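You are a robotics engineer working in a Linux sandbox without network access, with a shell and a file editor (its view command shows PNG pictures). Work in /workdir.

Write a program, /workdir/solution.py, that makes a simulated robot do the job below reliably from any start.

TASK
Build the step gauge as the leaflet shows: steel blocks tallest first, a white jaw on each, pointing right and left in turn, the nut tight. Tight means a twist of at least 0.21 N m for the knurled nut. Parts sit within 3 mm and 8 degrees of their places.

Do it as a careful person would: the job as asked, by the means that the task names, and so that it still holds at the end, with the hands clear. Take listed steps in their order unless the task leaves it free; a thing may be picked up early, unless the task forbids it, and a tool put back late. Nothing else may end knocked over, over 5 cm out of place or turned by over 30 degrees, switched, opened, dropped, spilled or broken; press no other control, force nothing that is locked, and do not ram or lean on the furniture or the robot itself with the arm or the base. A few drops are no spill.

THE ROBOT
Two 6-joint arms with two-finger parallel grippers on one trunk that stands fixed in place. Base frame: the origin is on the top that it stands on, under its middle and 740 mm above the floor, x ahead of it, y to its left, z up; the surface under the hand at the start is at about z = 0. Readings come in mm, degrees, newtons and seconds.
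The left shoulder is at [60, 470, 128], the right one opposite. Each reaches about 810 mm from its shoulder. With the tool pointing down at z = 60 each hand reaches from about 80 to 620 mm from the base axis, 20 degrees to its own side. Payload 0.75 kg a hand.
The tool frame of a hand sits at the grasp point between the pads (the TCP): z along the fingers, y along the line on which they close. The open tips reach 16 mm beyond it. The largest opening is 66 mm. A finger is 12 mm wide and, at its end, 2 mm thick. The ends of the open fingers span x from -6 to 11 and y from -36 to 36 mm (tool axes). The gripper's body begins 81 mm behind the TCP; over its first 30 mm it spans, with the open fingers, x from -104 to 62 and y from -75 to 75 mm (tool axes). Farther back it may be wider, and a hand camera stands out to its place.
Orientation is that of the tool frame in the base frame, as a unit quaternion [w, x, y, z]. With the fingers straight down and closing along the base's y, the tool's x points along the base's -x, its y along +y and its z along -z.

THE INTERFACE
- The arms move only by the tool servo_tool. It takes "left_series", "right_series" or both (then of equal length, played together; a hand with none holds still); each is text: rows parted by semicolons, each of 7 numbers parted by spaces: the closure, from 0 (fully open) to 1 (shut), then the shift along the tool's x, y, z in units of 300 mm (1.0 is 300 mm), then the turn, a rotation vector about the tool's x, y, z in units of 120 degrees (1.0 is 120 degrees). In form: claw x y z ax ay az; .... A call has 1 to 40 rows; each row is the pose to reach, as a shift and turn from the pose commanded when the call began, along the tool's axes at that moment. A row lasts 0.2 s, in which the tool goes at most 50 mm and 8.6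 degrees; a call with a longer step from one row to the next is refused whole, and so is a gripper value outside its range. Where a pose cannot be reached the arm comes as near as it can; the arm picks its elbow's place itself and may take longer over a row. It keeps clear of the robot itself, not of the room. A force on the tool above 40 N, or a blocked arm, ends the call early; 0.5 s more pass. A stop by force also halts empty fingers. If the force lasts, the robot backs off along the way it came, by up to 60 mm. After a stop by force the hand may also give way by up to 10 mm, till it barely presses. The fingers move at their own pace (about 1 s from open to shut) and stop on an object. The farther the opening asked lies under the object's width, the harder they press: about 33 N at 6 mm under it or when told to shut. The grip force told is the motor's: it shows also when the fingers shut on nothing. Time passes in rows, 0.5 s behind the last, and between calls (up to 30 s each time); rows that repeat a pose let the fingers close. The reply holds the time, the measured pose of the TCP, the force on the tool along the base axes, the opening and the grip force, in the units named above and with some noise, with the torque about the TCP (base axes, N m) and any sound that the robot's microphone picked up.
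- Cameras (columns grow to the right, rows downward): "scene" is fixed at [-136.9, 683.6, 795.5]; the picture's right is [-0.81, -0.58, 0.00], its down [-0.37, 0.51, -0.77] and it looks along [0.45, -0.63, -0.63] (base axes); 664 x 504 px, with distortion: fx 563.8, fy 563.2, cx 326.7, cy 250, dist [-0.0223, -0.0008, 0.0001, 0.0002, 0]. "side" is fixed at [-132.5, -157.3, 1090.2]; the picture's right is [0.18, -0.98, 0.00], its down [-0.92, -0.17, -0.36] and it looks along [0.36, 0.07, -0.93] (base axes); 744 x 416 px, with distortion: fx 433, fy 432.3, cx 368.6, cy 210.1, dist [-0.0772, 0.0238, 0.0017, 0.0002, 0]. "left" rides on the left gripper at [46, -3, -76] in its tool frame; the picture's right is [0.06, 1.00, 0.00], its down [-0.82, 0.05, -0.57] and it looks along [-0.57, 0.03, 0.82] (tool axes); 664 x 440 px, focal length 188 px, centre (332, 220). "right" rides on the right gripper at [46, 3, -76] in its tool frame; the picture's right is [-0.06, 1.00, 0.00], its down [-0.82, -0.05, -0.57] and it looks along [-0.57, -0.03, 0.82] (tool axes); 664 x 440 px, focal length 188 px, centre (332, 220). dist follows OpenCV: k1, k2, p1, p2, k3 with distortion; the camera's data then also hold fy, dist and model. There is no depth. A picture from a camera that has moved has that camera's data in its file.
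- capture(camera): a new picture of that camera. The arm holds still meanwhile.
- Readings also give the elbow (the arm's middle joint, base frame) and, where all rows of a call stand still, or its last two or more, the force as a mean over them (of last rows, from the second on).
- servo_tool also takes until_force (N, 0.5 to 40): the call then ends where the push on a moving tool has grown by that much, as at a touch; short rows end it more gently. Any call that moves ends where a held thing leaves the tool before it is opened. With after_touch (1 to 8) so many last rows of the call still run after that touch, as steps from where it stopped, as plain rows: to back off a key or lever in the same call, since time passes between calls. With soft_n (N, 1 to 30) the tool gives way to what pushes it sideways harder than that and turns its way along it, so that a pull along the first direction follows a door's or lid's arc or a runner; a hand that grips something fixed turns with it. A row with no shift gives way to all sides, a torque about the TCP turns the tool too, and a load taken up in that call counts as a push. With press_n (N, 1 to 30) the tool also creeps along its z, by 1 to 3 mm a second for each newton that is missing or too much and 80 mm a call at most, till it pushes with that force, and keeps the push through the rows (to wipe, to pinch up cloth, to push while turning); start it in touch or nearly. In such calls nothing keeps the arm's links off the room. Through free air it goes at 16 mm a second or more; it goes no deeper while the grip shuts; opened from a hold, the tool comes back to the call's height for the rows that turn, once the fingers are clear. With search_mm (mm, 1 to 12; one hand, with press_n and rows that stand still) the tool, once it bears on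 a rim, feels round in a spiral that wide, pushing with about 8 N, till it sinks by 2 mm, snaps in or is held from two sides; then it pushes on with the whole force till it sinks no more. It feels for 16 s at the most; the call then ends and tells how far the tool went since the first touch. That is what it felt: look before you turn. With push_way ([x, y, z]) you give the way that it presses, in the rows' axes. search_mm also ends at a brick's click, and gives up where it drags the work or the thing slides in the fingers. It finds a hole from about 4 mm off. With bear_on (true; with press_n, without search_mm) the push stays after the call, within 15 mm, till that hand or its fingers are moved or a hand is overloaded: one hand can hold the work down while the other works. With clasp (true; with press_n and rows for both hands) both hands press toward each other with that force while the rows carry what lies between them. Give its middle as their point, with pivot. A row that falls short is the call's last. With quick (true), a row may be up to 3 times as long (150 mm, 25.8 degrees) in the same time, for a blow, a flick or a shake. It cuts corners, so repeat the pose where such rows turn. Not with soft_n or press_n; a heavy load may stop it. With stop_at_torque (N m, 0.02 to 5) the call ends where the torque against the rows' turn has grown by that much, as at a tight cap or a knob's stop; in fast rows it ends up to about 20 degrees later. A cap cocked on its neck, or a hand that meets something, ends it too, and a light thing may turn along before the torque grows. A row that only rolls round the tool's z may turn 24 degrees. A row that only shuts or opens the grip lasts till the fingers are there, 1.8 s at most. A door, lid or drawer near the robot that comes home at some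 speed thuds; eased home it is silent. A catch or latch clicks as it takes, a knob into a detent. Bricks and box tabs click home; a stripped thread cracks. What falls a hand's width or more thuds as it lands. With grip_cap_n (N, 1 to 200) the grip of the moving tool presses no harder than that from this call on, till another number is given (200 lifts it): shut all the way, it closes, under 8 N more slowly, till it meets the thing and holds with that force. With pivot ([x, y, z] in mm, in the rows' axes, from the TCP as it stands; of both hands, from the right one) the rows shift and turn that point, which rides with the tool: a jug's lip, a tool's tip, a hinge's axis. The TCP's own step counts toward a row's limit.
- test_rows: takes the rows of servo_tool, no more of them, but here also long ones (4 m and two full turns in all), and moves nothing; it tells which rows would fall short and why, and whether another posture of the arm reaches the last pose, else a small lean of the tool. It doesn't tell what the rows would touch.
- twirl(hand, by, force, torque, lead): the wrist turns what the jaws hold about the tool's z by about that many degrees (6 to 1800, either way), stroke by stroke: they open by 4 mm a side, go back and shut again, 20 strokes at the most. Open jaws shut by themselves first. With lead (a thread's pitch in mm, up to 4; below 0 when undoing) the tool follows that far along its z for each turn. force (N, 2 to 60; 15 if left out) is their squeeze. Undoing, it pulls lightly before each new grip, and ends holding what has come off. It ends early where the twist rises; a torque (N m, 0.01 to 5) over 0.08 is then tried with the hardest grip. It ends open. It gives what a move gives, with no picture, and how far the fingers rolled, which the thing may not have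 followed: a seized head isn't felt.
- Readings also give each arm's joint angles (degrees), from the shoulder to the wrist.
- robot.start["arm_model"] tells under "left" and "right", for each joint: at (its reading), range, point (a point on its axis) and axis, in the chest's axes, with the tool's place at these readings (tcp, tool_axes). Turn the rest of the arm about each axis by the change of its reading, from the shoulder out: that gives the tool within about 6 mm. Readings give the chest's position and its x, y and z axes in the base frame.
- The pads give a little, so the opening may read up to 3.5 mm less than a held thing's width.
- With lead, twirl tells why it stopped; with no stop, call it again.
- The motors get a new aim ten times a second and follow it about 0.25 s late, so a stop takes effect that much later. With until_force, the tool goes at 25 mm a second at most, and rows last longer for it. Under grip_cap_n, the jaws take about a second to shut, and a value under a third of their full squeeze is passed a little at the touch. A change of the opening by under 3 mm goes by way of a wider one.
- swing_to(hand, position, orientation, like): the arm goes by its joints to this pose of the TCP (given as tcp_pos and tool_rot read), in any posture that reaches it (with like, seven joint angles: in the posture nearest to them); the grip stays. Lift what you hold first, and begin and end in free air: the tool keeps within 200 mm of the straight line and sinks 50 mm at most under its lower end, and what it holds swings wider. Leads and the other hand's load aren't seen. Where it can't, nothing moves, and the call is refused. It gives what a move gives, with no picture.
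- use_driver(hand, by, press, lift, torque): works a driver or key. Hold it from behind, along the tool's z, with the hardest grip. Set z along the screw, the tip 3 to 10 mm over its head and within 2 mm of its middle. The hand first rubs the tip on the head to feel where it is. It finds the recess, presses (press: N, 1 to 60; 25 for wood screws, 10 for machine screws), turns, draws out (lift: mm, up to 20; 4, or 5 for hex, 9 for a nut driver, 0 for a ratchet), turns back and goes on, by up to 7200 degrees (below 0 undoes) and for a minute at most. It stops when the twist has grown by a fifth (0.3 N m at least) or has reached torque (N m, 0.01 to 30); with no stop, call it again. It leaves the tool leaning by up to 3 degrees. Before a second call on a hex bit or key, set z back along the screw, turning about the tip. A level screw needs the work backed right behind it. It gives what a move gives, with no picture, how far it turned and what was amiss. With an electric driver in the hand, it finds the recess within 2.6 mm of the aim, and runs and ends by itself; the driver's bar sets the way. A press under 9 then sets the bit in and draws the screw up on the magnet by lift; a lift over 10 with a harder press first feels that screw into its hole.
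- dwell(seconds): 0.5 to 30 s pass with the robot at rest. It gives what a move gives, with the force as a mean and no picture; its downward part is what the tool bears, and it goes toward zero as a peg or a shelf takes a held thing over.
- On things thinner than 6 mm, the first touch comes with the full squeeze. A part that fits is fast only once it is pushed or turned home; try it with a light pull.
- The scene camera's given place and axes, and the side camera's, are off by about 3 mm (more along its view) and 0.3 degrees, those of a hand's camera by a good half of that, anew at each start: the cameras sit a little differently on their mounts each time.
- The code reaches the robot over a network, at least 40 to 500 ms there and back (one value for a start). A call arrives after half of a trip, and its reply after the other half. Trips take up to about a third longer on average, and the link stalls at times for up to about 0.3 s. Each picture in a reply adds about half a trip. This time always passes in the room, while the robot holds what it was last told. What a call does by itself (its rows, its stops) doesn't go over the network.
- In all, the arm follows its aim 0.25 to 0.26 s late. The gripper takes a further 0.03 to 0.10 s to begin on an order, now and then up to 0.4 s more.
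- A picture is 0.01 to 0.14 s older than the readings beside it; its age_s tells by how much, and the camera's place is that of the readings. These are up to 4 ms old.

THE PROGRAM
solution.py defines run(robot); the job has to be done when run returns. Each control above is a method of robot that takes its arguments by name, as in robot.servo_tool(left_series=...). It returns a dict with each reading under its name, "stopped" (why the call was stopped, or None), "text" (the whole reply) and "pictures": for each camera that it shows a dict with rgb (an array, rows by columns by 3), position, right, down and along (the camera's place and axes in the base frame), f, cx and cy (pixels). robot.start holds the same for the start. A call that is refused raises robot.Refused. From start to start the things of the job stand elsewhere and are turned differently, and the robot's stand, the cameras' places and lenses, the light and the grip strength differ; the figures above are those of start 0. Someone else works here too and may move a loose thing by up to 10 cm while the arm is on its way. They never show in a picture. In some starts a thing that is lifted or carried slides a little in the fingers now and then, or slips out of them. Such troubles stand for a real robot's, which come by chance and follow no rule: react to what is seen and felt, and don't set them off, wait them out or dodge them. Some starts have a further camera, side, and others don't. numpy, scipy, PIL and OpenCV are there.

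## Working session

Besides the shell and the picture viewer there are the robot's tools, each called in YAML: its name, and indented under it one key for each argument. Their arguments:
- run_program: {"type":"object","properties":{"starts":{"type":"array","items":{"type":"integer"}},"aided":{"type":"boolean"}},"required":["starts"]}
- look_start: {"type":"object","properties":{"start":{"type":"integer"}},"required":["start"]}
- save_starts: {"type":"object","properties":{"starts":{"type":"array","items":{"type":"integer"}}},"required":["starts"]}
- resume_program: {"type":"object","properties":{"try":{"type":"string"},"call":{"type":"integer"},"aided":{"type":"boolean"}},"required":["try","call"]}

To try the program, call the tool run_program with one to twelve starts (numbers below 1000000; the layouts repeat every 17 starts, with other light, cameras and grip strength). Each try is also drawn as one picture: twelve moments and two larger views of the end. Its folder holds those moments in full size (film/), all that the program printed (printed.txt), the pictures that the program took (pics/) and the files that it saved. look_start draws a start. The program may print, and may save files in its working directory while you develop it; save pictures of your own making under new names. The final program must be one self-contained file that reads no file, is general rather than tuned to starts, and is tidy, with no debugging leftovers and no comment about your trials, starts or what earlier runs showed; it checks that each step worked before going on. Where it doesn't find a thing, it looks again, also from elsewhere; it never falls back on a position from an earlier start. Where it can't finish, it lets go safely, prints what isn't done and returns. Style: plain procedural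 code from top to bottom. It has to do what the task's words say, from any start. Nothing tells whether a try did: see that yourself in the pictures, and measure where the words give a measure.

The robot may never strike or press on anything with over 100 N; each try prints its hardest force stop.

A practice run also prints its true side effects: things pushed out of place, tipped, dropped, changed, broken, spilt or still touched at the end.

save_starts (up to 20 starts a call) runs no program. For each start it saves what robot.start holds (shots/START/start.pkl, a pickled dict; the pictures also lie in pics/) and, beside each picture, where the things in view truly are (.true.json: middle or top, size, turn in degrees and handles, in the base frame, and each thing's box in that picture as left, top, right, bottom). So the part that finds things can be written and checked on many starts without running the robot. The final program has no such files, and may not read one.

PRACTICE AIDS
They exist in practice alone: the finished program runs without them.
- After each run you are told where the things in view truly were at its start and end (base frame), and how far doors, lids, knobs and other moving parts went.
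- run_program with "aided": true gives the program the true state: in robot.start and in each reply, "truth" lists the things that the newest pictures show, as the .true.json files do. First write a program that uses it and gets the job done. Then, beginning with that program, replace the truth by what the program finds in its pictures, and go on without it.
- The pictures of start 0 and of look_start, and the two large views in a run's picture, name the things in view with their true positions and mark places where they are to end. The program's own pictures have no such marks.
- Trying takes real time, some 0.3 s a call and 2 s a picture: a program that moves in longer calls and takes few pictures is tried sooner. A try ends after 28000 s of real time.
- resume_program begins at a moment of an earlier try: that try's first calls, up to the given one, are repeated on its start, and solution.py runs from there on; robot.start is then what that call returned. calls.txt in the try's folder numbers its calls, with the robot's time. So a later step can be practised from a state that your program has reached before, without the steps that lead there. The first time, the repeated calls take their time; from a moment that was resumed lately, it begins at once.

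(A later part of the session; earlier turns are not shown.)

```bash
cd /workdir && cat src/p3_see.py src/p4_plan.py src/p5_cal.py
```

```text
# ---------------------------------------------------------------- pictures

FINGER = [solid([(x, side * y, z) for x, z, thick in ((-3, 17.5, 3.5), (11, 17.5, 3.5), (-17, -60, 24),
                                                      (29, -45, 24), (29, -64, 24))
                 for y in (-1, thick)]) for side in (-1, 1)]


def tone_of(light):
    """Edges are placed in linear light, but weighed on this evener scale."""
    return 3.6 * light ** 0.227


def make_shot(picture):
    axes = np.array([picture["right"], picture["down"], picture["along"]], float).T
    u, _, v = np.linalg.svd(axes)
    pose = frame(picture["position"])
    pose[:3, :3] = u @ v
    light = cv2.GaussianBlur(((picture["rgb"].astype(np.float32) + 10) / 265) ** 2.2, (0, 0), 0.6)
    return Record(pose=pose, focal=np.array([picture["f"], picture.get("fy", picture["f"])]),
                  centre=np.array([picture["cx"], picture["cy"]]) - 0.5, lens=picture.get("dist"),
                  rgb=picture["rgb"], light=light, tone=tone_of(light), blind=[], edge_maps=None, materials=None)


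def look(arm):
    """A picture from the hand, placed by the calibrated arm; the fingers are masked."""
    shot = make_shot(arm.robot.capture(camera=arm.name)["pictures"][arm.name])
    if arm.camera is None:
        arm.camera = inverse(arm.read_pose) @ shot.pose
        arm.told = arm.camera
    arm.read_pose = shot.pose @ inverse(arm.told)
    arm.read = joints_for(arm, arm.read_pose)
    shot.arm, shot.read, shot.width = arm, arm.read, arm.width
    place_shot(shot)
    return shot


def place_shot(shot):
    shot.tool = tool_at(shot.arm, shot.read + shot.arm.offsets)
    shot.pose = shot.tool @ shot.arm.camera
    shot.blind = [placed(finger, shot.tool @ shift(0, side * shot.width / 2, 0))
                  for finger, side in zip(FINGER, (-1, 1))]


def project(shot, points):
    local = (points - shot.pose[:3, 3]) @ shot.pose[:3, :3]
    flat = local[..., :2] / np.maximum(local[..., 2:], 1.0)
    if shot.lens is not None:
        k1, k2, p1, p2, k3 = shot.lens
        x, y = flat[..., :1], flat[..., 1:]
        r2 = np.minimum(x * x + y * y, 2)
        flat = flat * (1 + k1 * r2 + k2 * r2 ** 2 + k3 * r2 ** 3) + np.concatenate(
            [2 * p1 * x * y + p2 * (r2 + 2 * x * x), p1 * (r2 + 2 * y * y) + 2 * p2 * x * y], -1)
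    return flat * shot.focal + shot.centre


def hidden(points, eye, planes, shrink=0.0):
    """Which points have the convex solid between them and the eye."""
    a = points @ planes[:, :3].T + (planes[:, 3] + shrink)
    b = planes[:, :3] @ eye + planes[:, 3] + shrink
    share = a / (a - b + 1e-9)
    enter = np.where(a > 0, np.where(b > 0, 2, share), 0).max(1)
    leave = np.where((b > 0) & (a <= 0), share, 1).min(1)
    return enter < leave


def in_view(shot, points, others=()):
    pixels = project(shot, points)
    seen = ((pixels > 2) & (pixels < np.array(shot.tone.shape[1::-1]) - 3)).all(1)
    for planes in shot.blind + list(others):
        seen &= ~hidden(points, shot.pose[:3, 3], planes)
    return seen


def solids_of(things):
    return [placed(planes, thing.pose) for thing in things for planes in thing.shape.solids]


def outline(shot, shape, pose, others=()):
    """Middles and half spans of the shape's edge pieces that this picture shows."""
    eye = carry(inverse(pose), shot.pose[:3, 3])
    edges = [shape.edges]
    for radius, low, high, pieces in shape.posts:
        spread = np.arccos(min(1, radius / np.hypot(eye[0], eye[1])))
        for angle in np.arctan2(eye[1], eye[0]) + np.array([spread, -spread]):
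            x, y = radius * np.cos(angle), radius * np.sin(angle)
            edges.append(line((x, y, low), (x, y, high), pieces))
    edges = np.vstack(edges)
    for planes in shape.solids:
        edges = edges[~hidden(edges[:, :3], eye, planes, 0.3)]
    points = carry(pose, edges[:, :3])
    seen = in_view(shot, points, others)
    return points[seen], edges[seen, 3:] @ pose[:3, :3].T


def match_edges(shot, points, spans, nudge, reach):
    """For each edge piece: its normal, the distance to the picture's edge, and the trust in it."""
    pixels = project(shot, points)
    along = project(shot, points + spans) - pixels
    length = norm(along) + 1e-9
    normal = np.stack([-along[:, 1], along[:, 0]], 1) / length[:, None]
    limit = max(2, np.ceil(2 * reach)) + 1
    steps = np.arange(-limit, limit + 0.1, 0.5)
    probes = ((pixels + nudge)[:, None, None] + steps[None, :, None, None] * normal[:, None, None]
              + np.array([-0.7, 0, 0.7])[None, None, :, None] * along[:, None, None])
    lights = cv2.remap(shot.light, probes.reshape(len(points), -1, 2).astype(np.float32), None,
                       cv2.INTER_LINEAR, borderMode=cv2.BORDER_REPLICATE)
    lights = lights.reshape(len(points), len(steps), 3, 3).mean(2)
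    slope, tones = norm(lights[:, 2:] - lights[:, :-2]), tone_of(lights)
    before, here, after = slope[:, :-2], slope[:, 1:-1], slope[:, 2:]
    is_peak = (here > before) & (here >= after)
    places = steps[2:-2] + 0.25 * is_peak * (before - after) / np.minimum(before - 2 * here + after, -1e-9)
    peak = norm(tones[:, 3:-1] - tones[:, 1:-3])
    near = np.exp(-0.5 * (places / reach) ** 2) * is_peak
    best = (np.arange(len(points)), (near * (peak + 0.1) * peak ** 2 / (peak ** 2 + 0.01)).argmax(1))
    trust = near[best] * peak[best] ** 2 / (peak[best] ** 2 + 0.004)
    return pixels, normal, places[best], trust, np.minimum(1, length / 1.5)


def fit(shots, shape, guess, turn_slack, slack, start=None, axes=np.eye(4), others=(), pivot=None,
        reaches=(3, 2.5, 2, 1.5, 1, 1)):
    """Fit a shape's edges to the pictures; gives the pose and the share of edges found.

    The slacks tell how far the pose may lie from the guess, about and along the given axes.
    With several pictures each may also be nudged by a pixel or two."""
    pose = guess if start is None else start
    pivot = shape.middle if pivot is None else pivot
    axes = axes[:3, :3]
    nudges = np.zeros((len(shots), 2))
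    stiffness = 1 / np.concatenate([np.broadcast_to(turn_slack, 3), np.broadcast_to(slack, 3),
                                    np.full(nudges.size, 1.2 if len(shots) > 1 else 1e-3)]) ** 2
    score = 0.0
    for reach in reaches:
        middle, blocks = carry(pose, pivot), []
        for k, shot in enumerate(shots):
            points, spans = outline(shot, shape, pose, others)
            if len(points) < 4:
                continue
            pixels, normal, miss, trust, size = match_edges(shot, points, spans, nudges[k], reach)
            gain = ((project(shot, points + 0.1 * np.eye(3)[:, None]) - pixels) * normal).sum(2).T * 10
            rows = np.zeros((len(points), len(stiffness)))
            rows[:, :3] = np.radians(np.cross(points - middle, gain)) @ axes
            rows[:, 3:6] = gain @ axes
            rows[:, 6 + 2 * k:8 + 2 * k] = normal
            blocks.append((rows, miss, trust, size))
        if not blocks:
            return guess, 0.0
        rows, miss, trust, size = (np.concatenate(part) for part in zip(*blocks))
        drift = np.concatenate([turn_of(pose @ inverse(guess)) @ axes,
                                (middle - carry(guess, pivot)) @ axes, nudges.ravel()])
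        step = np.zeros(len(stiffness))
        for spread in (1.5, 0.7, 0.4):
            weighed = rows.T * (3 * trust * size / (1 + ((miss - rows @ step) / (spread * reach)) ** 2))
            step = np.linalg.solve(weighed @ rows + np.diag(stiffness), weighed @ miss - stiffness * drift)
        pose = frame(axes @ step[3:6]) @ turned(pose, axes @ step[:3], middle)
        nudges += step[6:].reshape(-1, 2)
        score = (trust * size).sum() / (size.sum() + 3)
    return pose, score


def support(shots, shape, pose, others=()):
    """Edges found less edges missed: a fair measure between poses that show different numbers of edges."""
    total = 0.0
    for shot in shots:
        points, spans = outline(shot, shape, pose, others)
        if len(points):
            *_, trust, size = match_edges(shot, points, spans, 0, 1)
            total += size @ (trust - 0.3)
    return total


def edge_maps(shot):
    """Edge strength for eight directions, smeared a little."""
    if shot.edge_maps is None:
        dx, dy = (cv2.Sobel(shot.tone, cv2.CV_32F, *order, scale=0.125) for order in ((1, 0), (0, 1)))
        across = [norm(dx * np.float32(np.cos(a)) + dy * np.float32(np.sin(a))) for a in np.arange(8) * np.pi / 8]
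        clean = [np.maximum(across[k - 4] - across[k], 0) for k in range(8)]
        shot.edge_maps = np.array([cv2.GaussianBlur(e * e / (e * e + 0.01), (0, 0), 1.0) for e in clean])
    return shot.edge_maps


def scan(shots, shape, pose, moves, others=()):
    """The best of many small moves of a pose, by the edges that it then lies on."""
    total, count, middle = np.zeros(len(moves)), 3, carry(pose, shape.middle)
    for shot in shots:
        points, spans = outline(shot, shape, pose, others)
        maps, pixels = edge_maps(shot), project(shot, points)
        along = project(shot, points + spans) - pixels
        way = np.round(heading(along.T) / 22.5).astype(int) % 8
        at = np.round(pixels[:, None] + project(shot, middle + moves) - project(shot, middle)).astype(int)
        size = np.minimum(1, norm(along) / 1.5)
        total += size @ maps[way[:, None], at[..., 1].clip(0, maps.shape[1] - 1), at[..., 0].clip(0, maps.shape[2] - 1)]
        count += size.sum()
    return frame(moves[total.argmax()]) @ pose, total.max() / count


def table_moves(radius, step):
    steps = np.arange(-radius, radius + 0.1, step)
    return grid(steps, steps, [0])


def best_few(results, count):
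    return sorted(results, key=lambda result: -result[1])[:count]


# ---------------------------------------------------------------- keeping clear

def box_points(low, high, step=14):
    points = grid(*(np.linspace(a, b, int((b - a) / step) + 2) for a, b in zip(low, high)))
    return points[((points == low) | (points == high)).any(1)]


HAND_POINTS = np.vstack([box_points(*box) for box in (
    ((-15, -75, -112), (15, 75, -81)), ((-35, -45, -108), (-15, 45, -98)), ((-104, -26, -140), (-55, 26, -106)),
    ((15, -9, -90), (62, 9, -68)))] + [box_points((-38, -32, -235), (28, 32, -112), 20)])
FINGER_POINTS = np.array([(x, y, z) for z in (15.5, 12, 8, 2, -6, -16, -28, -40, -52, -66, -80)
                          for x in np.linspace(max(-25, 0.34 * (z - 20)), min(27, 0.28 * (48 - z)), 4)
                          for y in (0, min(21, 2 + 0.3 * (15.5 - z)))])
FOREARM_POINTS = box_points((-32, -38, 60), (32, 38, FOREARM + 25), 24)


def finger_points(opening):
    one = FINGER_POINTS + (0, opening / 2, 0)
    return np.vstack([one, one * (1, -1, 1)])


def gaps(points, thing):
    """Distance of each point from a thing's boxes; below 0 inside."""
    local = carry(inverse(thing.pose), points)
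    outs = [np.maximum(low - local, local - high) for low, high in thing.shape.boxes]
    return np.min([norm(np.maximum(out, 0)) + np.minimum(out.max(1), 0) for out in outs], 0)


def distance(points, things):
    """Least distance of the points from the things and from the table."""
    least = points[:, 2].min()
    low, high = points.min(0), points.max(0)
    for thing in things:
        if max((thing.low - high).max(), (low - thing.high).max()) < max(least, 0):
            least = min(least, gaps(points, thing).min())
    return least


def make_thing(shape, pose):
    thing = Record(shape=shape)
    move_thing(thing, pose)
    return thing


def move_thing(thing, pose):
    corners = carry(pose, grid(*zip(thing.shape.low, thing.shape.high)))
    thing.pose, thing.low, thing.high, thing.middle = pose, corners.min(0), corners.max(0), corners.mean(0)


def body_room(arm, joints, things):
    """Free room round the gripper's body and the forearm."""
    elbow, _, tool = links(arm, joints)
    return distance(np.vstack([carry(tool, HAND_POINTS), carry(elbow, FOREARM_POINTS)]), things)


def free_room(arm, joints, things, opening, cargo=None):
    """Free room round the whole hand, with the points of what it carries."""
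    points = finger_points(opening) if cargo is None else np.vstack([finger_points(opening), cargo])
    return min(body_room(arm, joints, things), distance(carry(tool_at(arm, joints), points), things))


def cargo_points(shape, hold):
    return carry(hold, box_points(shape.low, shape.high, 10))


def lifted(arm, joints):
    """The joints themselves, then poses above them, drawn in toward the shoulder if need be."""
    pose = tool_at(arm, joints)
    inward = (arm.shoulder - pose[:3, 3]) * (1, 1, 0)
    inward /= norm(inward)
    poses = [frame(inward * pull + (0, 0, lift)) @ pose
             for lift, pull in ((30, 0), (30, 40), (70, 0), (70, 70), (130, 0), (130, -50), (130, 110),
                                (200, 0), (200, -70), (200, 80), (200, 180), (20, 120), (60, 200))]
    stops = [joints_for(arm, p) for p in poses if p[2, 3] < 340]
    return [joints] + [s for s in stops if joint_room(s) > 0 and abs(s[5] - joints[5]) < 90]


def travel(arm, goal, things):
    """Go to a pose by the shortest way that keeps clear of the things."""
    first, last = joints_now(arm), joints_for(arm, goal)
    cargo = None if arm.load is None else cargo_points(arm.load, arm.hold)
    opening = max(arm.opening, arm.width)
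    known = {}

    def room(joints):
        return free_room(arm, joints, things, opening, cargo)

    def length(a, b):
        return np.abs(b - a) @ (9, 9, 6, 3, 3, 1.2)

    def leg(a, b):
        key = a.tobytes() + b.tobytes()
        if key not in known:
            known[key] = 0
            for share in np.linspace(0, 1, int(length(a, b) / 22) + 3)[1:]:
                joints = a + share * (b - a)
                wanted = min(25, *(start + 0.08 * length(joints, end) - 3 for end, start in ends))
                known[key] = min(known[key], room(joints) - wanted)
                if known[key] < -12:
                    break
        return known[key]

    ends = [(first, room(first)), (last, room(last))]
    ways = [[first, a, b, last] for a in lifted(arm, first) for b in lifted(arm, last)]
    ways += [[first, a, arm.home, b, last] for _, a, b, _ in ways]
    ways.sort(key=lambda way: sum(map(length, way, way[1:])))
    best, best_lack = None, -12
    for way in ways:
        lack = 0
        for a, b in zip(way, way[1:]):
            if lack > best_lack and a is not b:
                lack = min(lack, leg(a, b))
        if lack > best_lack:
            best, best_lack = way, lack
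        if lack == 0:
            break
    if best is None:
        raise Trouble(f"no clear way for the {arm.name} arm")
    for a, b in zip(best, best[1:]):
        if a is not b and not follow(arm, [b]):
            raise Trouble(f"the {arm.name} arm was stopped on its way")
    settle(arm, goal, within=3, tries=2)


def fixture(name, pose, *boxes):
    return make_thing(make_shape(name, [np.zeros((0, 6))], [box_solid(*box) for box in boxes], boxes), pose)


def make_cell(robot):
    """All that is known: the robot's own frame, and a space to keep out of till the things in it are found."""
    arms = [make_arm(robot, name) for name in ("left", "right")]
    foot = [((-x, -y, 0), (x, y, 88)) for x, y in ((112, 28), (100, 58), (82, 82), (58, 100), (28, 112))]
    column = ((-40, -40, 0), (40, 40, 190))
    own = [fixture("mast", np.eye(4), ((-60, -40, 0), (52, 40, 70)), ((-85, -55, 0), (30, 55, 130)),
                   ((-130, -40, 130), (5, 40, 700)))]
    own += [fixture("pedestal", frame(arm.shoulder * (1, 1, 0)), column, *foot) for arm in arms]
    unseen = fixture("unseen", np.eye(4), ((0, -350, 0), (800, 350, 200)), ((400, -560, 0), (800, 560, 265)))
    return Record(robot=robot, arms=arms, frame=own, walls=[], leaflet=unseen, base=unseen, boards=[],
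                  parts=[], built=[], failed=[], mapped=False, surveys=0)


def obstacles(cell, but=None):
    things = cell.frame + cell.walls + cell.boards + [cell.leaflet, cell.base] + cell.built + cell.parts
    return [thing for thing in things if thing is not but]


def move_base(cell, pose):
    for part in cell.built:
        move_thing(part, pose @ inverse(cell.base.pose) @ part.pose)
    cell.base = make_thing(BASE, pose)


def park(cell, arm):
    if np.abs(joints_now(arm) - arm.home).max() > 6:
        travel(arm, tool_at(arm, arm.home), obstacles(cell))


def go(cell, arm, goal, more=()):
    """Travel to a pose, with the other arm out of the way."""
    for other in cell.arms:
        if other is not arm:
            park(cell, other)
    travel(arm, goal, obstacles(cell) + list(more))


def viewpoints(arm, target, span, leans, things, margin):
    """Tool poses, in reach and clear of things, from which the target lies straight ahead of the camera."""
    side, poses = heading(arm.shoulder - target), []
    for way, lean, roll in grid((0, -45, 45, -90, 90), leans, (0, -50, 50, -100, 100)):
        pose = (frame(target, (0, 0, side + way)) @ about_y(lean) @ about_z(180 + roll - way) @ DOWN
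                @ shift(-46, 0, 76 - span))
        joints = joints_for(arm, pose)
        if joint_room(joints) > 8 and free_room(arm, joints, things, WIDEST) > margin:
            poses.append(pose)
    return poses


def spread_out(arm, poses, count):
    """A few of the poses, as different as can be, in the order of the wrist's roll."""
    joints = np.array([joints_for(arm, pose) for pose in poses]).reshape(-1, 6) * (2, 1, 1, 1.5, 1.5, 0.5)
    chosen = [0][:len(poses)]
    while len(chosen) < min(count, len(poses)):
        chosen.append(norm(joints[:, None] - joints[chosen]).min(1).argmax())
    return [poses[k] for k in sorted(chosen, key=lambda k: joints[k, 5])]

# ---------------------------------------------------------------- calibration

FINGER_OUTLINE = [((9.1, 15.1), (-1.2, 15.3), 3), ((-1.2, 15.3), (-13.1, -55.3), 14),
                  ((4.7, -6.5), (-5.1, -57.3), 10), ((4.7, -6.5), (15.8, -47.6), 6), ((9.1, 15.1), (27.4, -42.8), 10)]
OPEN_FINGERS = make_shape("fingers", [line((a[0], y, a[1]), (b[0], y, b[1]), pieces) for y in (-33, 33)
                                      for a, b, pieces in FINGER_OUTLINE], [], [((-1, -33, -30), (9, 33, 15))])


def camera_by_fingers(arm, shots):
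    """Where the camera sits on the hand, from how it sees the open fingers."""
    views = [Record(**{**vars(shot), "pose": arm.told, "blind": []}) for shot in shots]
    lens = arm.told[:3, 3]
    fits = [fit([view], OPEN_FINGERS, np.eye(4), 0.2, 3, start=frame(move), pivot=lens, reaches=(5, 4, 3, 2, 1.5, 1, 1))
            for view in views for move in grid((-1.5, 1.5), (-1.5, 1.5), (-2, 2))]
    good = [pose for pose, score in fits if score > 0.9 * best_few(fits, 1)[0][1]]
    return inverse(frame(np.median([p[:3, 3] for p in good], 0), np.median([turn_of(p) for p in good], 0))) @ arm.told


def sight_base(shot, guess, others=(), radius=40):
    """The base as a hand's picture shows it, when the hand's pose is known only roughly."""
    leans = (-5, -2.5, 0, 2.5, 5) if radius > 20 else (-1.5, 0, 1.5)
    moves = table_moves(radius, 2.5)
    found = [scan([shot], BASE, turned(guess, turn, guess[:3, 3]), moves, others)
             for turn in grid(leans, leans, (-6, -2, 2, 6) if radius > 20 else (-2, 0, 2))]
    return best_few([fit([shot], BASE, pose, 6, 15, others=others, reaches=(4, 3, 3, 2, 2, 1.5, 1, 1))
                     for pose, _ in best_few(found, 8)], 1)[0]


def adjust(arms, views, anchor):
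    """Find the joints' offsets and the base's pose that agree with all views of the base."""
    def base_pose(values):
        return shift(*values[:2], 0) @ anchor @ about_z(values[2])

    def misses(values):
        offsets = dict(zip((arm.name for arm in arms), values[3:].reshape(-1, 6)))
        result = [values / np.concatenate([(6, 6, 2)] + [(3, 0.7, 0.7, 4, 3, 3)] * len(arms))]
        for view in views:
            arm = view.shot.arm
            camera = tool_at(arm, view.shot.read + offsets[arm.name]) @ arm.camera
            miss = inverse(base_pose(values)) @ camera @ view.seen
            result += [turn_of(miss) / 0.4, (carry(miss, BASE.middle) - BASE.middle) / 1.6]
        return np.concatenate(result)

    rough = least_squares(misses, np.zeros(3 + 6 * len(arms)), loss="soft_l1").x
    values = least_squares(misses, rough, loss="cauchy", f_scale=2).x
    for arm, offsets in zip(arms, values[3:].reshape(-1, 6)):
        arm.offsets = offsets
    return base_pose(values), norm(misses(values)[len(values):].reshape(-1, 6))


def calibrate(cell):
    """Each hand looks at the base from several sides; the arms' errors follow from that."""
    anchor, views = cell.base.pose, []
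    for arm in cell.arms:
        goals = viewpoints(arm, carry(anchor, (0, 5, 55)), 250, (20, 32, 45), obstacles(cell), 45)
        if len(goals) < 3:
            raise Trouble(f"the {arm.name} hand cannot look at the base")
        set_fingers(arm, WIDEST)
        shots = []
        for goal in spread_out(arm, goals, 5):
            go(cell, arm, goal)
            shots.append(look(arm))
        arm.camera = camera_by_fingers(arm, shots[:3])
        for shot in shots:
            place_shot(shot)
            pose, score = sight_base(shot, anchor, solids_of(cell.built))
            views.append(Record(shot=shot, seen=inverse(shot.pose) @ pose, score=score))
    pose, misses = adjust(cell.arms, [view for view in views if view.score > 0.5], anchor)
    for view in views:
        place_shot(view.shot)
        again, score = sight_base(view.shot, pose, solids_of(cell.built), radius=10)
        if score > view.score - 0.03:
            view.seen, view.score = inverse(view.shot.pose) @ again, score
    log('cal',np.array([v.score for v in views])) #DEV
    views = [view for view in views if view.score > 0.5]
    pose, misses = adjust(cell.arms, views, anchor)
    log('  miss',misses.round(1),'moved',(pose-anchor)[:2,3],*[a.offsets.round(1) for a in cell.arms]) #DEV
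    if any(sum(view.shot.arm is arm and miss < 5 for view, miss in zip(views, misses)) < 3 for arm in cell.arms):
        for arm in cell.arms:
            arm.offsets = np.zeros(6)
        raise Trouble("the views of the base do not agree")
    move_base(cell, pose)
```

```bash
cd /workdir && cat src/p6_a_survey.py src/p6_b_find.py
```

```text
# ---------------------------------------------------------------- surveying the table

def rise_home(cell):
    for arm in cell.arms:
        tool = tool_now(arm)
        follow(arm, [joints_for(arm, shift(0, 0, max(0, CRUISE - tool[2, 3])) @ tool)])
        follow(arm, [arm.home])


def survey(cell):
    """Pictures of the whole table from high above, each time from other places."""
    shots, (swing, stretch) = [], ((0, 0), (-9, -35), (8, -60))[cell.surveys % 3]
    cell.surveys += 1
    for arm in cell.arms:
        park(cell, arm)
        set_fingers(arm, WIDEST)
        inward = -np.sign(arm.shoulder[1])
        for turn, reach, lean, roll in ((10, 290, 0, 90), (25, 420, 10, 0), (48, 470, 15, 0), (70, 410, 10, 0),
                                        (50, 260, 0, 0), (92, 290, 0, -90)):
            go(cell, arm, frame(arm.shoulder * (1, 1, 0), (0, 0, inward * (turn + swing)))
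               @ frame((reach + stretch, 0, CRUISE + 10), (0, -lean, 0)) @ about_z(inward * roll) @ DOWN)
            shots.append(look(arm))
        park(cell, arm)
    return shots


def fixed_shots(robot):
    return [make_shot(robot.capture(camera=name)["pictures"][name])
            for name in ("scene", "side") if name in robot.start["pictures"]]


MAP_STEP = 3
MAP_X, MAP_Y = np.arange(-120, 780, MAP_STEP), np.arange(-570, 571, MAP_STEP)
MAP_POINTS = grid(MAP_X, MAP_Y, [0])
TABLE, WOOD, BRASS, PALE, DARK, ELSE = range(6)
# Red and blue against green, in logarithms and as they differ from the table's top.
TINTS = np.array([(0, 0), (0.55, -0.13), (0.5, -0.57), (0.28, 0.21)], np.float32)


def materials(shot):
    """What each pixel shows, by its colour beside the table's."""
    if shot.materials is None:
        red, green, blue = np.log(shot.rgb.astype(np.float32) + 10).transpose(2, 0, 1)
        colour = cv2.GaussianBlur(np.dstack([red - green, blue - green, green]), (0, 0), 0.7)
        points = MAP_POINTS[(MAP_POINTS[:, 0] > -30) & (MAP_POINTS[:, 0] < 560)][::37]
        column, row = project(shot, points[facing(shot, points)]).astype(int).T
        samples = colour[row, column]
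        colour -= np.median(samples[samples[:, 0] < np.percentile(samples[:, 0], 10) + 0.1], 0)
        apart = norm(colour[:, :, None, :2] - TINTS)
        shot.materials = np.where(apart.min(2) > 0.35, ELSE, apart.argmin(2))
        shot.materials[(shot.materials == PALE) & (colour[..., 2] < -0.15)] = DARK
    return shot.materials


def facing(shot, points):
    """Which points a picture shows at a useful angle."""
    rays = points - shot.pose[:3, 3]
    good = rays @ getattr(shot, "tool", shot.pose)[:3, 2] > 0.57 * norm(rays)
    good[good] = in_view(shot, points[good])
    return good


def overhead(shots, height, others=()):
    """For each material, a map of the share of pictures that show it at this height.

    Near pictures count most, and where they show one of the other solids they don't count."""
    points = MAP_POINTS + (0, 0, height)
    votes = np.zeros((len(points), ELSE + 1), np.float32)
    for shot in shots:
        eye, seen = shot.pose[:3, 3], np.flatnonzero(facing(shot, points))
        for planes in others:
            seen = seen[~hidden(eye + (points[seen] - eye) * eye[2] / (eye[2] - height), eye, planes, -5)]
        column, row = project(shot, points[seen]).round().astype(int).T
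        votes[seen, materials(shot)[row, column]] += (400 / norm(points[seen] - eye)) ** 6
    total = votes.sum(1).reshape(len(MAP_X), -1)
    return votes.T.reshape(-1, *total.shape) / (total + 1e-9)


def rectangle_fits(field, length, width, rim):
    """For each place of a map, how well a rectangle stands out there from its rim, and at which angle."""
    reach = int((np.hypot(length, width) / 2 + 2 * rim) / MAP_STEP)
    offsets = grid(*[np.arange(-reach, reach + 1) * MAP_STEP] * 2, [0])
    angles, responses = np.arange(0, 90 if length == width else 180, min(15, 600 // length + 2)), []
    for angle in angles:
        out = (np.abs(carry(about_z(-angle), offsets)[:, :2]) - (length / 2, width / 2)).max(1)
        inner, outer = out < 0, (out > 0.2 * rim) & (out < rim)
        kernel = (inner / inner.sum() - outer / outer.sum()).reshape(2 * reach + 1, -1)
        responses.append(cv2.filter2D(field.astype(np.float32), -1, kernel, borderType=cv2.BORDER_CONSTANT))
    return np.max(responses, 0).ravel(), angles[np.argmax(responses, 0).ravel()]


def rectangles(field, length, width, rim, count=1):
    """The poses and strengths of the best rectangles of this size in a map."""
    response, angles = rectangle_fits(field, length, width, rim)
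    found = []
    for _ in range(count):
        k = response.argmax()
        found.append((frame(MAP_POINTS[k], (0, 0, angles[k])), response[k]))
        response[norm(MAP_POINTS - MAP_POINTS[k]) < width] = -1
    return found


def fit_flat(shots, shape, guess, radius, others=()):
    """Fit a thing that stands on the table, from a rough guess."""
    found = [scan(shots, shape, guess @ about_z(angle), table_moves(radius, 2), others) for angle in range(-6, 7, 2)]
    return best_few([fit(shots, shape, pose, (0.3, 0.3, 4), (8, 8, 2), others=others)
                     for pose, _ in best_few(found, 2)], 1)[0]


def flat(pose):
    return frame((*pose[:2, 3], 0), (0, 0, heading(pose[:, 0])))


def clear_of(things, margin):
    """A map that is true farther than the margin from the things."""
    return np.all([gaps(MAP_POINTS, thing) > margin for thing in things], 0).reshape(len(MAP_X), -1)


def find_leaflet(cell, shots):
    shares = overhead(shots, 0)
    pose, _ = rectangles(shares[PALE] - shares[TABLE] - shares[WOOD], 420, 193, 30)[0]
    pose = pose if pose[:3, 1] @ pose[:3, 3] > 0 else pose @ about_z(180)
    fitted, score = fit_flat(shots_of(shots, pose[:3, 3]), LEAFLET, pose, 14)
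    log('leaflet %.2f'%score,pose[:2,3],fitted[:2,3].round(),round(heading(fitted[:,0]))) #DEV
    cell.leaflet = make_thing(LEAFLET, flat(fitted) if score > 0.5 else pose)
    back = cell.leaflet.high[0]
    cell.walls = [fixture("wall", np.eye(4), box) for box in (
        ((back, -700, 0), (back + 99, 700, 800)), ((0, -700, 0), (800, -580, 800)), ((0, 580, 0), (800, 700, 800)))]


def find_base(cell, shots):
    """Find the dark plate in the hands' pictures, then its edges in the fixed cameras' too."""
    shares = overhead(shots, PLATE_TOP - 5)
    field = (shares[DARK] - 0.5 * shares[TABLE]) * clear_of(cell.frame + [cell.leaflet], 15)
    guess, strength = rectangles(field, 120, 75, 25)[0]
    near = sorted(shots, key=lambda shot: norm(shot.pose[:3, 3] - guess[:3, 3]))[:4]
    views = fixed_shots(cell.robot) + near
    ways = [[fit_flat([view], BASE, guess @ about_z(flip), 30) for view in views] for flip in (0, 180)]
    fits = max(ways, key=lambda way: sum(support([view], BASE, pose) for view, (pose, _) in zip(views, way)))
    log('base %.2f'%strength,[round(sum(support([view], BASE, pose) for view, (pose, _) in zip(views, way))) for way in ways],np.array([f[1] for f in fits])) #DEV
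    good = [pose for pose, score in fits if score > 0.55]
    if strength < 0.6 or len(good) < 2:
        raise Trouble("the base is not to be seen")
    moves = [inverse(good[0]) @ pose for pose in good]
    middle = frame(np.median([move[:3, 3] for move in moves], 0), np.median([turn_of(move) for move in moves], 0))
    move_base(cell, flat(good[0] @ middle))


def find_boards(cell, shots):
    shares = overhead(shots, 10)
    field = (shares[WOOD] - shares[TABLE]) * clear_of(cell.frame + [cell.leaflet], 0)
    cell.boards = []
    for shape in (JAW_BOARD, BLOCK_BOARD):
        pose, strength = rectangles(field, *2 * shape.high[:2], 15)[0]
        if strength > 0.9:
            guesses = [pose, pose @ about_z(90)] if shape is BLOCK_BOARD else [pose]
            pose, score = best_few([fit_flat(shots_of(shots, pose[:3, 3]), shape, guess, 8) for guess in guesses], 1)[0]
            log(shape.name,'%.2f %.2f'%(strength,score)) #DEV
            cell.boards.append(make_thing(shape, flat(pose)))


def shots_of(shots, point, count=3):
    """The nearest pictures that show a point."""
    showing = [shot for shot in shots if facing(shot, np.array([point]))[0]]
    return sorted(showing, key=lambda shot: norm(shot.pose[:3, 3] - point))[:count]


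def patch_map(cell, shots):
    """For each place of the map, how much it looks like the middle of a loose part."""
    others = solids_of([cell.frame[0], cell.leaflet] + cell.built)
    responses = []
    for height in (9, 19, 30, 41):
        shares = overhead(shots, height, others)
        responses += [rectangle_fits(shares[PALE] + 1.2 * shares[BRASS], 18, 18, 12)[0],
                      1.2 * rectangle_fits(shares[PALE], 62, 18, 12)[0] * (height < 25)]
    within = (np.abs(MAP_POINTS[:, :2] - (250, 0)) < (320, 490)).all(1)
    return np.max(responses, 0) * within * clear_of(cell.frame + [cell.leaflet], 8).ravel()


# ---------------------------------------------------------------- telling parts apart

ORDER = [shape for block in BLOCKS for shape in (block, JAW)] + [NUT]


def tinted(shot):
    """The picture by its colour ratios, in which mirroring steel stands out from what it mirrors."""
    red, green, blue = np.log(shot.rgb.astype(np.float32) + 10).transpose(2, 0, 1)
    tone = cv2.GaussianBlur(np.dstack([2 * (red - green), 2 * (blue - green), 0.3 * green]) + 20, (0, 0), 0.7)
    return Record(**{**vars(shot), "tone": tone, "light": (tone / 3.6) ** (1 / 0.227), "edge_maps": None})


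def resting(shape, turn, place):
    """The shape, turned, with its middle over the place and its lowest corner on the table."""
    pose = turn @ frame(-shape.middle)
    return shift(*place[:2], -make_thing(shape, pose).low[2]) @ pose


def grounds(cell, place, margin):
    """The heights on which something can rest within a margin of this place."""
    levels = {0}
    for thing in cell.boards + [cell.base]:
        local = carry(inverse(thing.pose), place)[:2]
        for low, high in thing.shape.boxes:
            outside = np.maximum(low[:2] - local, local - high[:2]).max()
            if high[2] <= PLATE_TOP and outside < margin:
                levels = {high[2]} if outside < -margin else levels | {high[2]}
    return np.array(sorted(levels))


def judged(shots, shape, pose, others):
    """How well the pictures bear a pose out, when each may shift it a little."""
    fits = [fit([shot], shape, pose, 0.5, 1, others=others, reaches=(2, 1.5, 1)) for shot in shots]
    return Record(shape=shape, pose=pose, each=[one for one, _ in fits], score=np.mean([score for _, score in fits]),
                  merit=sum(support([shot], shape, one, others) for shot, (one, _) in zip(shots, fits)))


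def best_of(findings):
    return max(findings, key=lambda finding: finding.merit)


def search(shots, shape, turns, place, radius, heights, others, lean_slack, keep):
    """Try the shape at these turns round a place, then fit and judge the likeliest."""
    steps = np.arange(-radius, radius + 0.1, 1.5)
    moves = grid(steps, steps, heights)
    found = best_few([scan(shots, shape, resting(shape, turn, place), moves, others) for turn in turns], keep)
    poses = [fit(shots, shape, pose, (lean_slack, lean_slack, 6), (4, 4, 2.5), others=others,
                 reaches=(4, 3, 3, 2, 1.5, 1, 1))[0] for pose, _ in found]
    return [judged(shots, shape, pose, others) for pose in poses]


def hole_merit(shots, finding, turn):
    """How well the pictures show the bore's mouths, with the shape turned about its middle."""
    mouths = Record(edges=finding.shape.edges[-20:], solids=finding.shape.solids, posts=())
    return sum(support([shot], mouths, pose @ turn) for shot, pose in zip(shots, finding.each))


def with_hole_seen(shots, finding, turns):
    """Of the turns that leave a shape's outline as it is, take the one that has its bore in the right place."""
    turns = [turned(np.eye(4), turn, finding.shape.middle) for turn in turns]
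    log('      hole',[round(hole_merit(shots, finding, turn),1) for turn in turns]) #DEV
    finding.pose = finding.pose @ max(turns, key=lambda turn: hole_merit(shots, finding, turn))
    return finding


def identify_jaw(shots, place, others):
    rough = best_of(search(shots, JAW, [about_z(a) for a in range(0, 180, 6)], place, 21, (0, 8, 16), others, 8, 4))
    turns = [about_z(heading(rough.pose[:, 0]) + a) @ about_y(b) @ about_x(c)
             for a, b, c in grid((-5, 0, 5), range(-33, 34, 11), (-32, -16, 0, 16, 32))]
    findings = search(shots, JAW, turns, carry(rough.pose, JAW.middle), 6, (0, 2.5, 5, 8, 12, 16), others, 8, 10)
    return with_hole_seen(shots, best_of(findings + [rough]), [(0, 0, 0), (0, 0, 180)])


def identify_block(cell, shots, shapes, place, others):
    """The best pose for each of these blocks: standing, lying or, failing that, leaning."""
    tints, findings = [tinted(shot) for shot in shots], []
    heights = np.add.outer(grounds(cell, place, 16), (-2, 0, 2)).ravel()
    for shape in shapes:
        for turns in ([about_z(a) for a in range(0, 90, 9)], [about_z(a) @ about_x(90) for a in range(0, 180, 9)]):
            for finding in search(tints, shape, turns, place, 15, heights, others, 1, 2):
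                block = make_thing(shape, finding.pose)
                finding.merit -= 0.3 * np.abs(grounds(cell, block.middle, 5) - block.low[2]).min() ** 2
                findings.append(finding)
    log('      flat %.2f %.0f'%(best_of(findings).score,best_of(findings).merit)) #DEV
    if best_of(findings).score < 0.6:
        turns = [about_z(a) @ about_x(b) for a, b in grid(range(0, 360, 10), (15, 30, 45, 60, 75))]
        for shape in shapes:
            for finding in search(tints, shape, turns, place, 12, (0, 3), others, 8, 4):
                finding.merit *= 0.9
                if np.abs(finding.pose[2, :3]).max() < 0.975:
                    findings.append(finding)
    best = [best_of([finding for finding in findings if finding.shape is shape]) for shape in shapes]
    return [with_hole_seen(shots, finding, [(0, 0, 0), (90, 0, 0), (0, 90, 0)]) if finding.shape.height == 24 else finding
            for finding in best]


def identify_nut(cell, shots, place, others):
    heights = np.add.outer(grounds(cell, place, 16), (-2, 0, 2)).ravel()
    return best_of(search(shots, NUT, [np.eye(4), about_x(180)], place, 15, heights, others, 2, 2))


def others_near(cell, point, but=None):
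    things = cell.boards + [cell.leaflet, cell.base] + cell.built + cell.parts
    return solids_of([thing for thing in things if thing is not but and gaps(np.array([point]), thing)[0] < 120])


def close_shots(cell, target, span, leans, count):
    """Pictures of a place from several sides, by the nearer hand; the fingers stay above all loose parts."""
    carpet = fixture("carpet", np.eye(4), ((-200, -600, 0), (800, 600, 44)))
    for arm in sorted(cell.arms, key=lambda arm: norm(arm.shoulder - target)):
        goals = viewpoints(arm, target, span, leans, obstacles(cell) + [carpet], 10)
        if len(goals) >= count:
            shots = []
            for goal in spread_out(arm, goals, count):
                go(cell, arm, goal, [carpet])
                shots.append(look(arm))
            return shots
    return []


def examine(cell, place, wanted):
    """Look at a place from near by; gives a finding for each of the wanted shapes that it may be."""
    shots = close_shots(cell, place + (0, 0, 15), 150, (28, 42), 3)
    for s in shots: keep('close %d %d'%tuple(place[:2]),s) #DEV
    return identify(cell, shots, place, wanted) if shots else []


def identify(cell, shots, place, wanted):
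    others = [] if not cell.parts else solids_of(cell.parts) + solids_of([cell.base])
    near = (norm(MAP_POINTS - place) < 14).reshape(len(MAP_X), -1)
    blocks, findings = [shape for shape in BLOCKS if any(shape is one for one in wanted)], []
    if overhead(shots, 16)[BRASS][near].mean() > 0.2:
        findings = [identify_nut(cell, shots, place, others)]
    else:
        findings = [identify_jaw(shots, place, others)]
        if blocks and findings[0].score < 0.7:
            findings = max(findings, identify_block(cell, shots, blocks, place, others), key=lambda some: best_of(some).merit)
    return findings if best_of(findings).score > 0.4 else []


def missing(cell):
    """The shapes that are neither built in, nor held, nor known to lie somewhere."""
    known = [part.shape for part in cell.built + cell.parts] + [arm.load for arm in cell.arms]
    return [shape for k, shape in enumerate(ORDER)
            if sum(shape is one for one in ORDER[:k + 1]) > sum(shape is one for one in known)]


def take_stock(cell, shots):
    """Forget the parts that have gone from their places, and examine new patches till no part is missing."""
    def under(part):
        return gaps(MAP_POINTS + (0, 0, part.middle[2]), part)

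    patches = patch_map(cell, shots)
    cell.parts = [part for part in cell.parts if patches[under(part) < 2].max() > 0.45]
    wanted, blocks = missing(cell), []
    for part in cell.parts:
        patches[under(part) < 12] = 0
    for _ in range(len(wanted) + 6):
        if patches.max() < (0.45 if len(missing(cell)) > len(blocks) else 0.65):
            break
        place = MAP_POINTS[patches.argmax()]
        strength=patches.max() #DEV
        patches[norm(MAP_POINTS - place) < 20] = 0
        findings = examine(cell, place, wanted)
        log('  patch %.2f'%strength,place[:2],[(f.shape.name[:3],round(f.merit),round(f.score,2)) for f in findings],'' if not findings else (carry(best_of(findings).pose,best_of(findings).shape.middle).round(),round(heading(best_of(findings).pose[:,0])),round(lean_of(best_of(findings).pose)))) #DEV
        if findings:
            part = make_thing(best_of(findings).shape, best_of(findings).pose)
            patches[under(part) < 12] = 0
            if any(norm(part.middle - other.middle) < 15 for other in cell.parts + [block for block, _ in blocks]):
                continue
            if part.shape is JAW or part.shape is NUT:
                cell.parts.append(part)
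            else:
                blocks.append((part, findings))
    if blocks:
        merits = [[finding.merit for finding in findings] for _, findings in blocks]
        for row, column in zip(*linear_sum_assignment(merits, maximize=True)):
            cell.parts.append(make_thing(blocks[row][1][column].shape, blocks[row][1][column].pose))
```

```bash
cd /workdir && cat src/p7_grip.py; cat dev/common.py dev/mk.sh dev/brief.sh dev/t_ins.py dev/findcall.py; ls runs | tail -12; ls runs/032_start59
```

```text
# ---------------------------------------------------------------- grips
# A grip is the tool's pose in the part's frame; the fingers close along the part's y.

LOWEST_HOVER = ROD_TOP + 8
STEEP = -0.55  # at the table, the fingers must point down by this much at least


def grip_at(along, up, lean, flip, pad=4):
    """The fingertips lie at (along, 0, up), and the hand leans toward the part's +x."""
    return shift(along, 0, up) @ about_y(lean) @ about_z(180 * flip) @ DOWN @ shift(-pad, 0, -15.3)


def grips_of(shape):
    """All grips for a shape, each with a cost."""
    if shape is NUT:
        return [(grip_at(0, 7, lean, 1, 1), abs(lean) * 2) for lean in (0, 20, -20)]
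    if shape is JAW:
        choices = [(21, 42, 0), (20, 52, 2), (23, 32, 4), (25, 22, 14), (34, 10, 26), (43, 0, 40), (47, -12, 55),
                   (36, 0, 32), (41, -6, 42), (22, 0, 24), (22, -25, 24), (8, 0, 24), (2, -20, 28)]
        return [(grip_at(along, 1.8 + 5.2 * abs(np.sin(np.radians(lean))) + rise, lean, flip), cost + 5 * rise)
                for along, lean, cost in choices for flip in (0, 1) for rise in (0, 2.5)]
    grips = []
    for lean, cost in ((30, 0), (18, 0), (44, 8), (53, 12), (62, 18), (0, 8), (80, 30)):
        for rise in (0, 10)[:1 + (shape.height > 20)]:
            up = 2.3 + 5.2 * np.sin(np.radians(lean)) + rise
            end_on = 4 + 14 * (10 < lean < 50)  # unflipped, the camera sees one face only and hardly any tilt
            grips += [(grip_at(-lean / 15, up, lean, flip), cost + rise + end_on * (1 - flip)) for flip in (0, 1)]
    return grips


def symmetries(shape):
    if shape is NUT:
        return [about_z(angle) for angle in range(0, 360, 20)]
    over = shift(0, 0, shape.height) @ about_x(180)
    spins = [np.eye(4)] if shape is JAW else [about_z(angle) for angle in range(0, 360, 90)]
    return spins + [over @ spin for spin in spins]


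def way_out(tool):
    """Straight up, as nearly as the plane between the fingers allows."""
    way = np.array([0, 0, 1]) - tool[2, 1] * tool[:3, 1]
    return way / norm(way)


def table_cost(arm, tool, things, shape):
    """Cost of gripping or releasing a part on the table with this pose, and the opening to use."""
    if tool[2, 2] > STEEP:
        return np.inf, None
    stops = [joints_for(arm, frame(way_out(tool) * rise) @ tool) for rise in (0, 12, 40)]
    reach = min(map(joint_room, stops))
    if reach < 3 or abs(stops[0][5] - stops[2][5]) > 90:
        return np.inf, None
    body = min(body_room(arm, joints, things) for joints in stops)
    if body < 6:
        return np.inf, None
    for gap, cost in ((9, 0), (6, 3), (3.5, 10)):
        opening = 2 * (shape.high[1] + gap)
        rooms = [distance(carry(tool_at(arm, joints), finger_points(wide)), things)
                 for joints, wide in ((stops[0], opening), (stops[0], 2 * shape.high[1]), (stops[1], opening))]
        if min(rooms) > 0.7:
            return cost + 40 / reach + 80 / body + 0.04 * max(0, lean_of(tool @ DOWN) - 30) ** 1.5, opening
    return np.inf, None


def rod_cost(arm, tool, things, shape, level):
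    """Cost of bringing a part down the rod to this tool pose, and how far above it the hand must let go."""
    top = joints_for(arm, shift(0, 0, LOWEST_HOVER - level) @ tool)
    if joint_room(top) < 3 or (shape is NUT and tool[2, 2] > -0.99):
        return np.inf, None
    for drop in range(0, 1 if shape is NUT else max(1, min(49, ROD_TOP - 25 - level)), 6):
        stops = [joints_for(arm, shift(0, 0, rise) @ tool) for rise in np.linspace(drop, max(drop, ROD_TOP - level), 4)]
        reach = min(map(joint_room, stops + [top]))
        if reach < 3 or abs(stops[0][5] - top[5]) > 90:
            continue
        body = min(body_room(arm, joints, things) for joints in stops)
        fingers = min(distance(carry(tool_at(arm, joints), finger_points(wide)), things)
                      for joints in stops for wide in (2 * shape.high[1], 2 * shape.high[1] + 12))
        if body > 5 and fingers > 0.7:
            return 80 / reach + 60 / body + 6 / fingers + 3 * drop + max(0, 45 - top[2]), drop
    return np.inf, None


def spins_of(cell, shape):
    """How a part is to be turned on the rod; the nut may come at any angle."""
    if shape is NUT:
        return symmetries(NUT)
    jaws = sum(part.shape is JAW for part in cell.built)
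    return [about_z(180 * jaws if shape is JAW else -90)]


def cheapest(options, count=1):
    return sorted((option for option in options if option.cost < np.inf), key=lambda option: option.cost)[:count]


def doubt(cell, arm, kind):
    return 12 * cell.failed.count((arm.name, kind))


def rod_options(cell, shape, things):
    """The arms and grips with which the next part can go onto the rod."""
    level, options = stack_top(cell), []
    for arm, (kind, (grip, cost)) in itertools.product(cell.arms, enumerate(grips_of(shape))):
        for spin in spins_of(cell, shape):
            more, drop = rod_cost(arm, cell.base.pose @ shift(0, 0, level) @ spin @ grip, things, shape, level)
            options.append(Record(arm=arm, kind=kind, grip=grip, spin=spin, drop=drop, more=more, cost=cost + more))
    best = {}
    for option in cheapest(options, None):
        best.setdefault((option.arm.name, option.kind), option)
    return best


def pick_options(cell, part):
    things, options = obstacles(cell, but=part), []
    for arm, (kind, (grip, cost)) in itertools.product(cell.arms, enumerate(grips_of(part.shape))):
        for symmetry in symmetries(part.shape):
            more, opening = table_cost(arm, part.pose @ symmetry @ grip, things, part.shape)
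            options.append(Record(part=part, arm=arm, kind=kind, grip=grip, symmetry=symmetry, opening=opening,
                                  cost=cost + more + doubt(cell, arm, kind)))
    return options


def stack_top(cell):
    return STACK_FOOT + int(sum(part.shape.height for part in cell.built))


def free_spots(part, things, base):
    """Roomy places on the table, those in reach of both hands and on the way to the base first."""
    spots = grid(np.arange(90, 421, 30), np.arange(-300, 301, 30), [0])
    rooms = np.min([gaps(spots, thing) for thing in things], 0)
    order = np.argsort(np.abs(spots[:, 1]) + 0.5 * norm(spots - (part.middle + base.middle) / 2) - 2 * np.minimum(rooms, 90))
    return spots[order][rooms[order] > norm(part.shape.high[:2] - part.shape.middle[:2]) + 12][:40]


def relay_plan(cell, part, picks, rods):
    """A free spot where one grip can set the part down and one that suits the rod can take it up.

    The part is stood upright if any of the grips can do that, else it is laid on its side."""
    shape, things, plans = part.shape, obstacles(cell, but=part), []
    puts, takes = {(pick.arm.name, pick.kind): pick for pick in picks[::-1]}, cheapest(rods.values(), 6)
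    rests = [np.eye(4), about_y(-90)][:1 if shape is JAW else 2]
    for rest in rests:
        fitting = cheapest((pick for pick in puts.values() if (rest @ pick.grip)[2, 2] < STEEP), 6)
        for spot in free_spots(part, things, cell.base):
            for angle in range(0, 360, 30):
                pose = resting(shape, about_z(angle) @ rest, spot)
                put = cheapest(Record(pick=pick, cost=pick.cost + table_cost(pick.arm, pose @ pick.grip, things, shape)[0])
                               for pick in fitting)
                if put:
                    costs = [rod.cost + table_cost(rod.arm, pose @ symmetry @ rod.grip, things, shape)[0]
                             for rod in takes for symmetry in symmetries(shape)]
                    plans.append(Record(pick=put[0].pick, spot=pose, rod=None, cost=put[0].cost + min(costs + [500])))
            if sum(plan.cost < 500 for plan in plans) > 8:
                break
        if plans:
            break
    return cheapest(plans)


def plan_for(cell, parts):
    """How to get one of these like parts a step nearer: straight onto the rod, or by way of a spot on the table."""
    shape = parts[0].shape
    picks = cheapest((pick for part in parts for pick in pick_options(cell, part)), None)
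    if not picks:
        raise Trouble(f"the {shape.name} cannot be gripped")
    handiest = picks[0].part
    rods = rod_options(cell, shape, obstacles(cell, but=handiest))
    if not rods:
        raise Trouble(f"no hand can put the {shape.name} on the rod")
    plans = cheapest(Record(pick=pick, rod=rods[pick.arm.name, pick.kind], spot=None,
                            cost=pick.cost + rods[pick.arm.name, pick.kind].more)
                     for pick in picks if (pick.arm.name, pick.kind) in rods)
    if not plans or plans[0].cost > cheapest(rods.values())[0].cost + 40:
        relays = relay_plan(cell, handiest, [pick for pick in picks if pick.part is handiest], rods)
        plans = plans if plans and (not relays or plans[0].cost < relays[0].cost + 5) else relays
    if not plans:
        raise Trouble(f"no way to bring the {shape.name} to the rod")
    return plans[0]

# ---- dev helpers
import pickle, time, os
np.set_printoptions(precision=2,suppress=True,linewidth=170)
def bare_arm(a): return Record(**{k:v for k,v in vars(a).items() if k not in('robot','reply')})
def bare(s):
    d={k:v for k,v in vars(s).items() if k not in('tone','light','edge_maps','arm','materials')}
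    d['rgb']=cv2.imencode('.png',s.rgb)[1]
    if hasattr(s,'arm'): d['arm']=bare_arm(s.arm)
    return d
def truth_all(rep):
    return {(t['name'],tuple(t['centre'])):t for t in rep.get('truth',[])}
def true_of(rep,name):
    return [t for t in rep['truth'] if t['name']==name]
SHOTS=[]
import builtins
def log(*a):
    with open('log.txt','a') as f: builtins.print(*a,file=f)
def print(*a): log(*a); builtins.print(*a)
def keep(label,s,items=()):
    with open('shots.pkl','ab') as f: pickle.dump((label,bare(s),[(sh.name,p) for sh,p in items]),f)
#!/bin/bash
cd /workdir; cat src/p*.py dev/common.py "$@" > solution.py; python3 -m py_compile solution.py && echo ok
#!/bin/bash
# brief.sh RUN [width] [extra exclude]
for f in /workdir/runs/$1*/log.txt; do echo "== $(basename $(dirname $f))"; grep -v "^   hold\|^    slide\|^      hole\|^      flat\|^   base\|  stroke True\|at grip\|tip at${3:+\|$3}" $f | sed 's/np.float64//g; s/array//g; s/  */ /g; s/\[ /[/g' | cut -c1-${2:-110}; done
def rebuilt(robot,run,k,count):
    import glob
    f=open(glob.glob('/workdir/runs/%s/shots.pkl'%run)[0],'rb'); L=[]
    while f.peek(1): L.append(pickle.load(f))
    label,d,items=L[k]; S={s.name:s for s in BLOCKS+[JAW,NUT,BASE]}
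    arm=d['arm']; arm.robot=robot; arm.load=S[arm.load.name]; note(arm,robot.dwell(seconds=.5)); arm.goal=arm.read
    base=make_thing(BASE,flat(items[1][1]))
    cell=Record(robot=robot,arms=[arm],frame=[],walls=[],leaflet=base,base=base,boards=[],parts=[],built=[],failed=[],mapped=True,surveys=0)
    for shape in ORDER[:count]: cell.built.append(make_thing(shape,base.pose@shift(0,0,stack_top(cell))@spins_of(cell,shape)[0]))
    return cell,arm
LOG=[]
def log(*a): LOG.append(a)
def keep(*a): pass
def run(robot):
    cell,arm=rebuilt(robot,*CASE); spin=spins_of(cell,arm.load)[0]
    for trial in range(6):
        LOG.clear()
        try: base=find_tip(cell,arm,spin)
        except Trouble as e: print(e); break
        left=slide_down(arm,base,spin,max(122,stack_top(cell)))
        t=[t['tilt'] for t in robot.capture(camera=arm.name)['truth'] if norm(np.array(t['centre'])-tool_now(arm)[:3,3])<45]
        print('trial',trial,'aims',sum('aim' in a[0] for a in LOG),'left %.1f'%left,'tilt',t,' '.join('%s%s%s'%(a[0].strip()[0],np.array(a[1]).round(1) if a[0].strip()[0]=='u' else round(a[1][2]),np.array(a[2]).round() if a[0].strip()[0]=='u' else '') for a in LOG if a[0].strip() in('slide','unjam')).replace('  ',' '))
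        lift_off(arm,base)
# findcall.py RUN index... : the call that took a kept shot
exec(open('/workdir/dev/load.py').read())
d=sorted(glob.glob('/workdir/runs/%s*'%sys.argv[1]))[-1]; L=kept(sys.argv[1])
caps=[l.split()[0] for l in open(d+'/calls.txt') if 'capture' in l]; pics=[p for p in sorted(glob.glob(d+'/pics/*.png')) if not p.split('/')[-1].startswith('000')]
print(len(caps),len(pics))
for k in range(len(L)):
    if (str(k) in sys.argv[2:]) or L[k][0] in sys.argv[2:]:
        rgb=cv2.imdecode(L[k][1]['rgb'],1)[:,:,::-1]
        for c,p in zip(caps,pics):
            im=cv2.imread(p)
            if im.shape==rgb.shape and np.abs(im[::8,::8].astype(int)-rgb[::8,::8]).mean()<.5: print(k,L[k][0],L[k][2][0][0] if L[k][2] else '','call',c); break
028_start51
029_start51
030_start51
031_start55
032_start54
032_start56
032_start58
032_start59
032_start62
032_start66
032_start69
032_start70
calls.txt
film
film.png
log.txt
pics
printed.txt
shots.pkl
solution.py
```

```bash
cd /workdir && for s in 59 62 66; do echo "=== $s"; cat runs/032_start$s/printed.txt | cut -c1-200 | uniq -c | tail -30; done; head -5 runs/032_start59/calls.txt | cut -c1-300; grep -n -i "stop" runs/032_start59/calls.txt | head -20 | cut -c1-300
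```

```text
=== 59
      6 Trying again: the right arm was stopped on its way.
      1 Trying again: the nut is not on the rod.
      4 Trying again: the right arm was stopped on its way.
      1 Stopped: the nut could not be put on.
      1 Not put on: nut.
=== 62
      3 Trying again: the right arm was stopped on its way.
      1 Trying again: the nut is not on the rod.
      3 Trying again: the right arm was stopped on its way.
      9 Trying again: the nut cannot be gripped.
      1 Stopped: the nut could not be put on.
      1 The hands are not back: the right arm was stopped on its way.
      1 Not put on: nut.
=== 66
      1 Trying again: the nut is not on the rod.
      1 Stopped: the nut could not be put on.
      1 Not put on: nut.
1 3.5 s servo_tool
2 12.0 s servo_tool
3 13.4 s servo_tool
4 18.7 s servo_tool
5 19.9 s servo_tool
```

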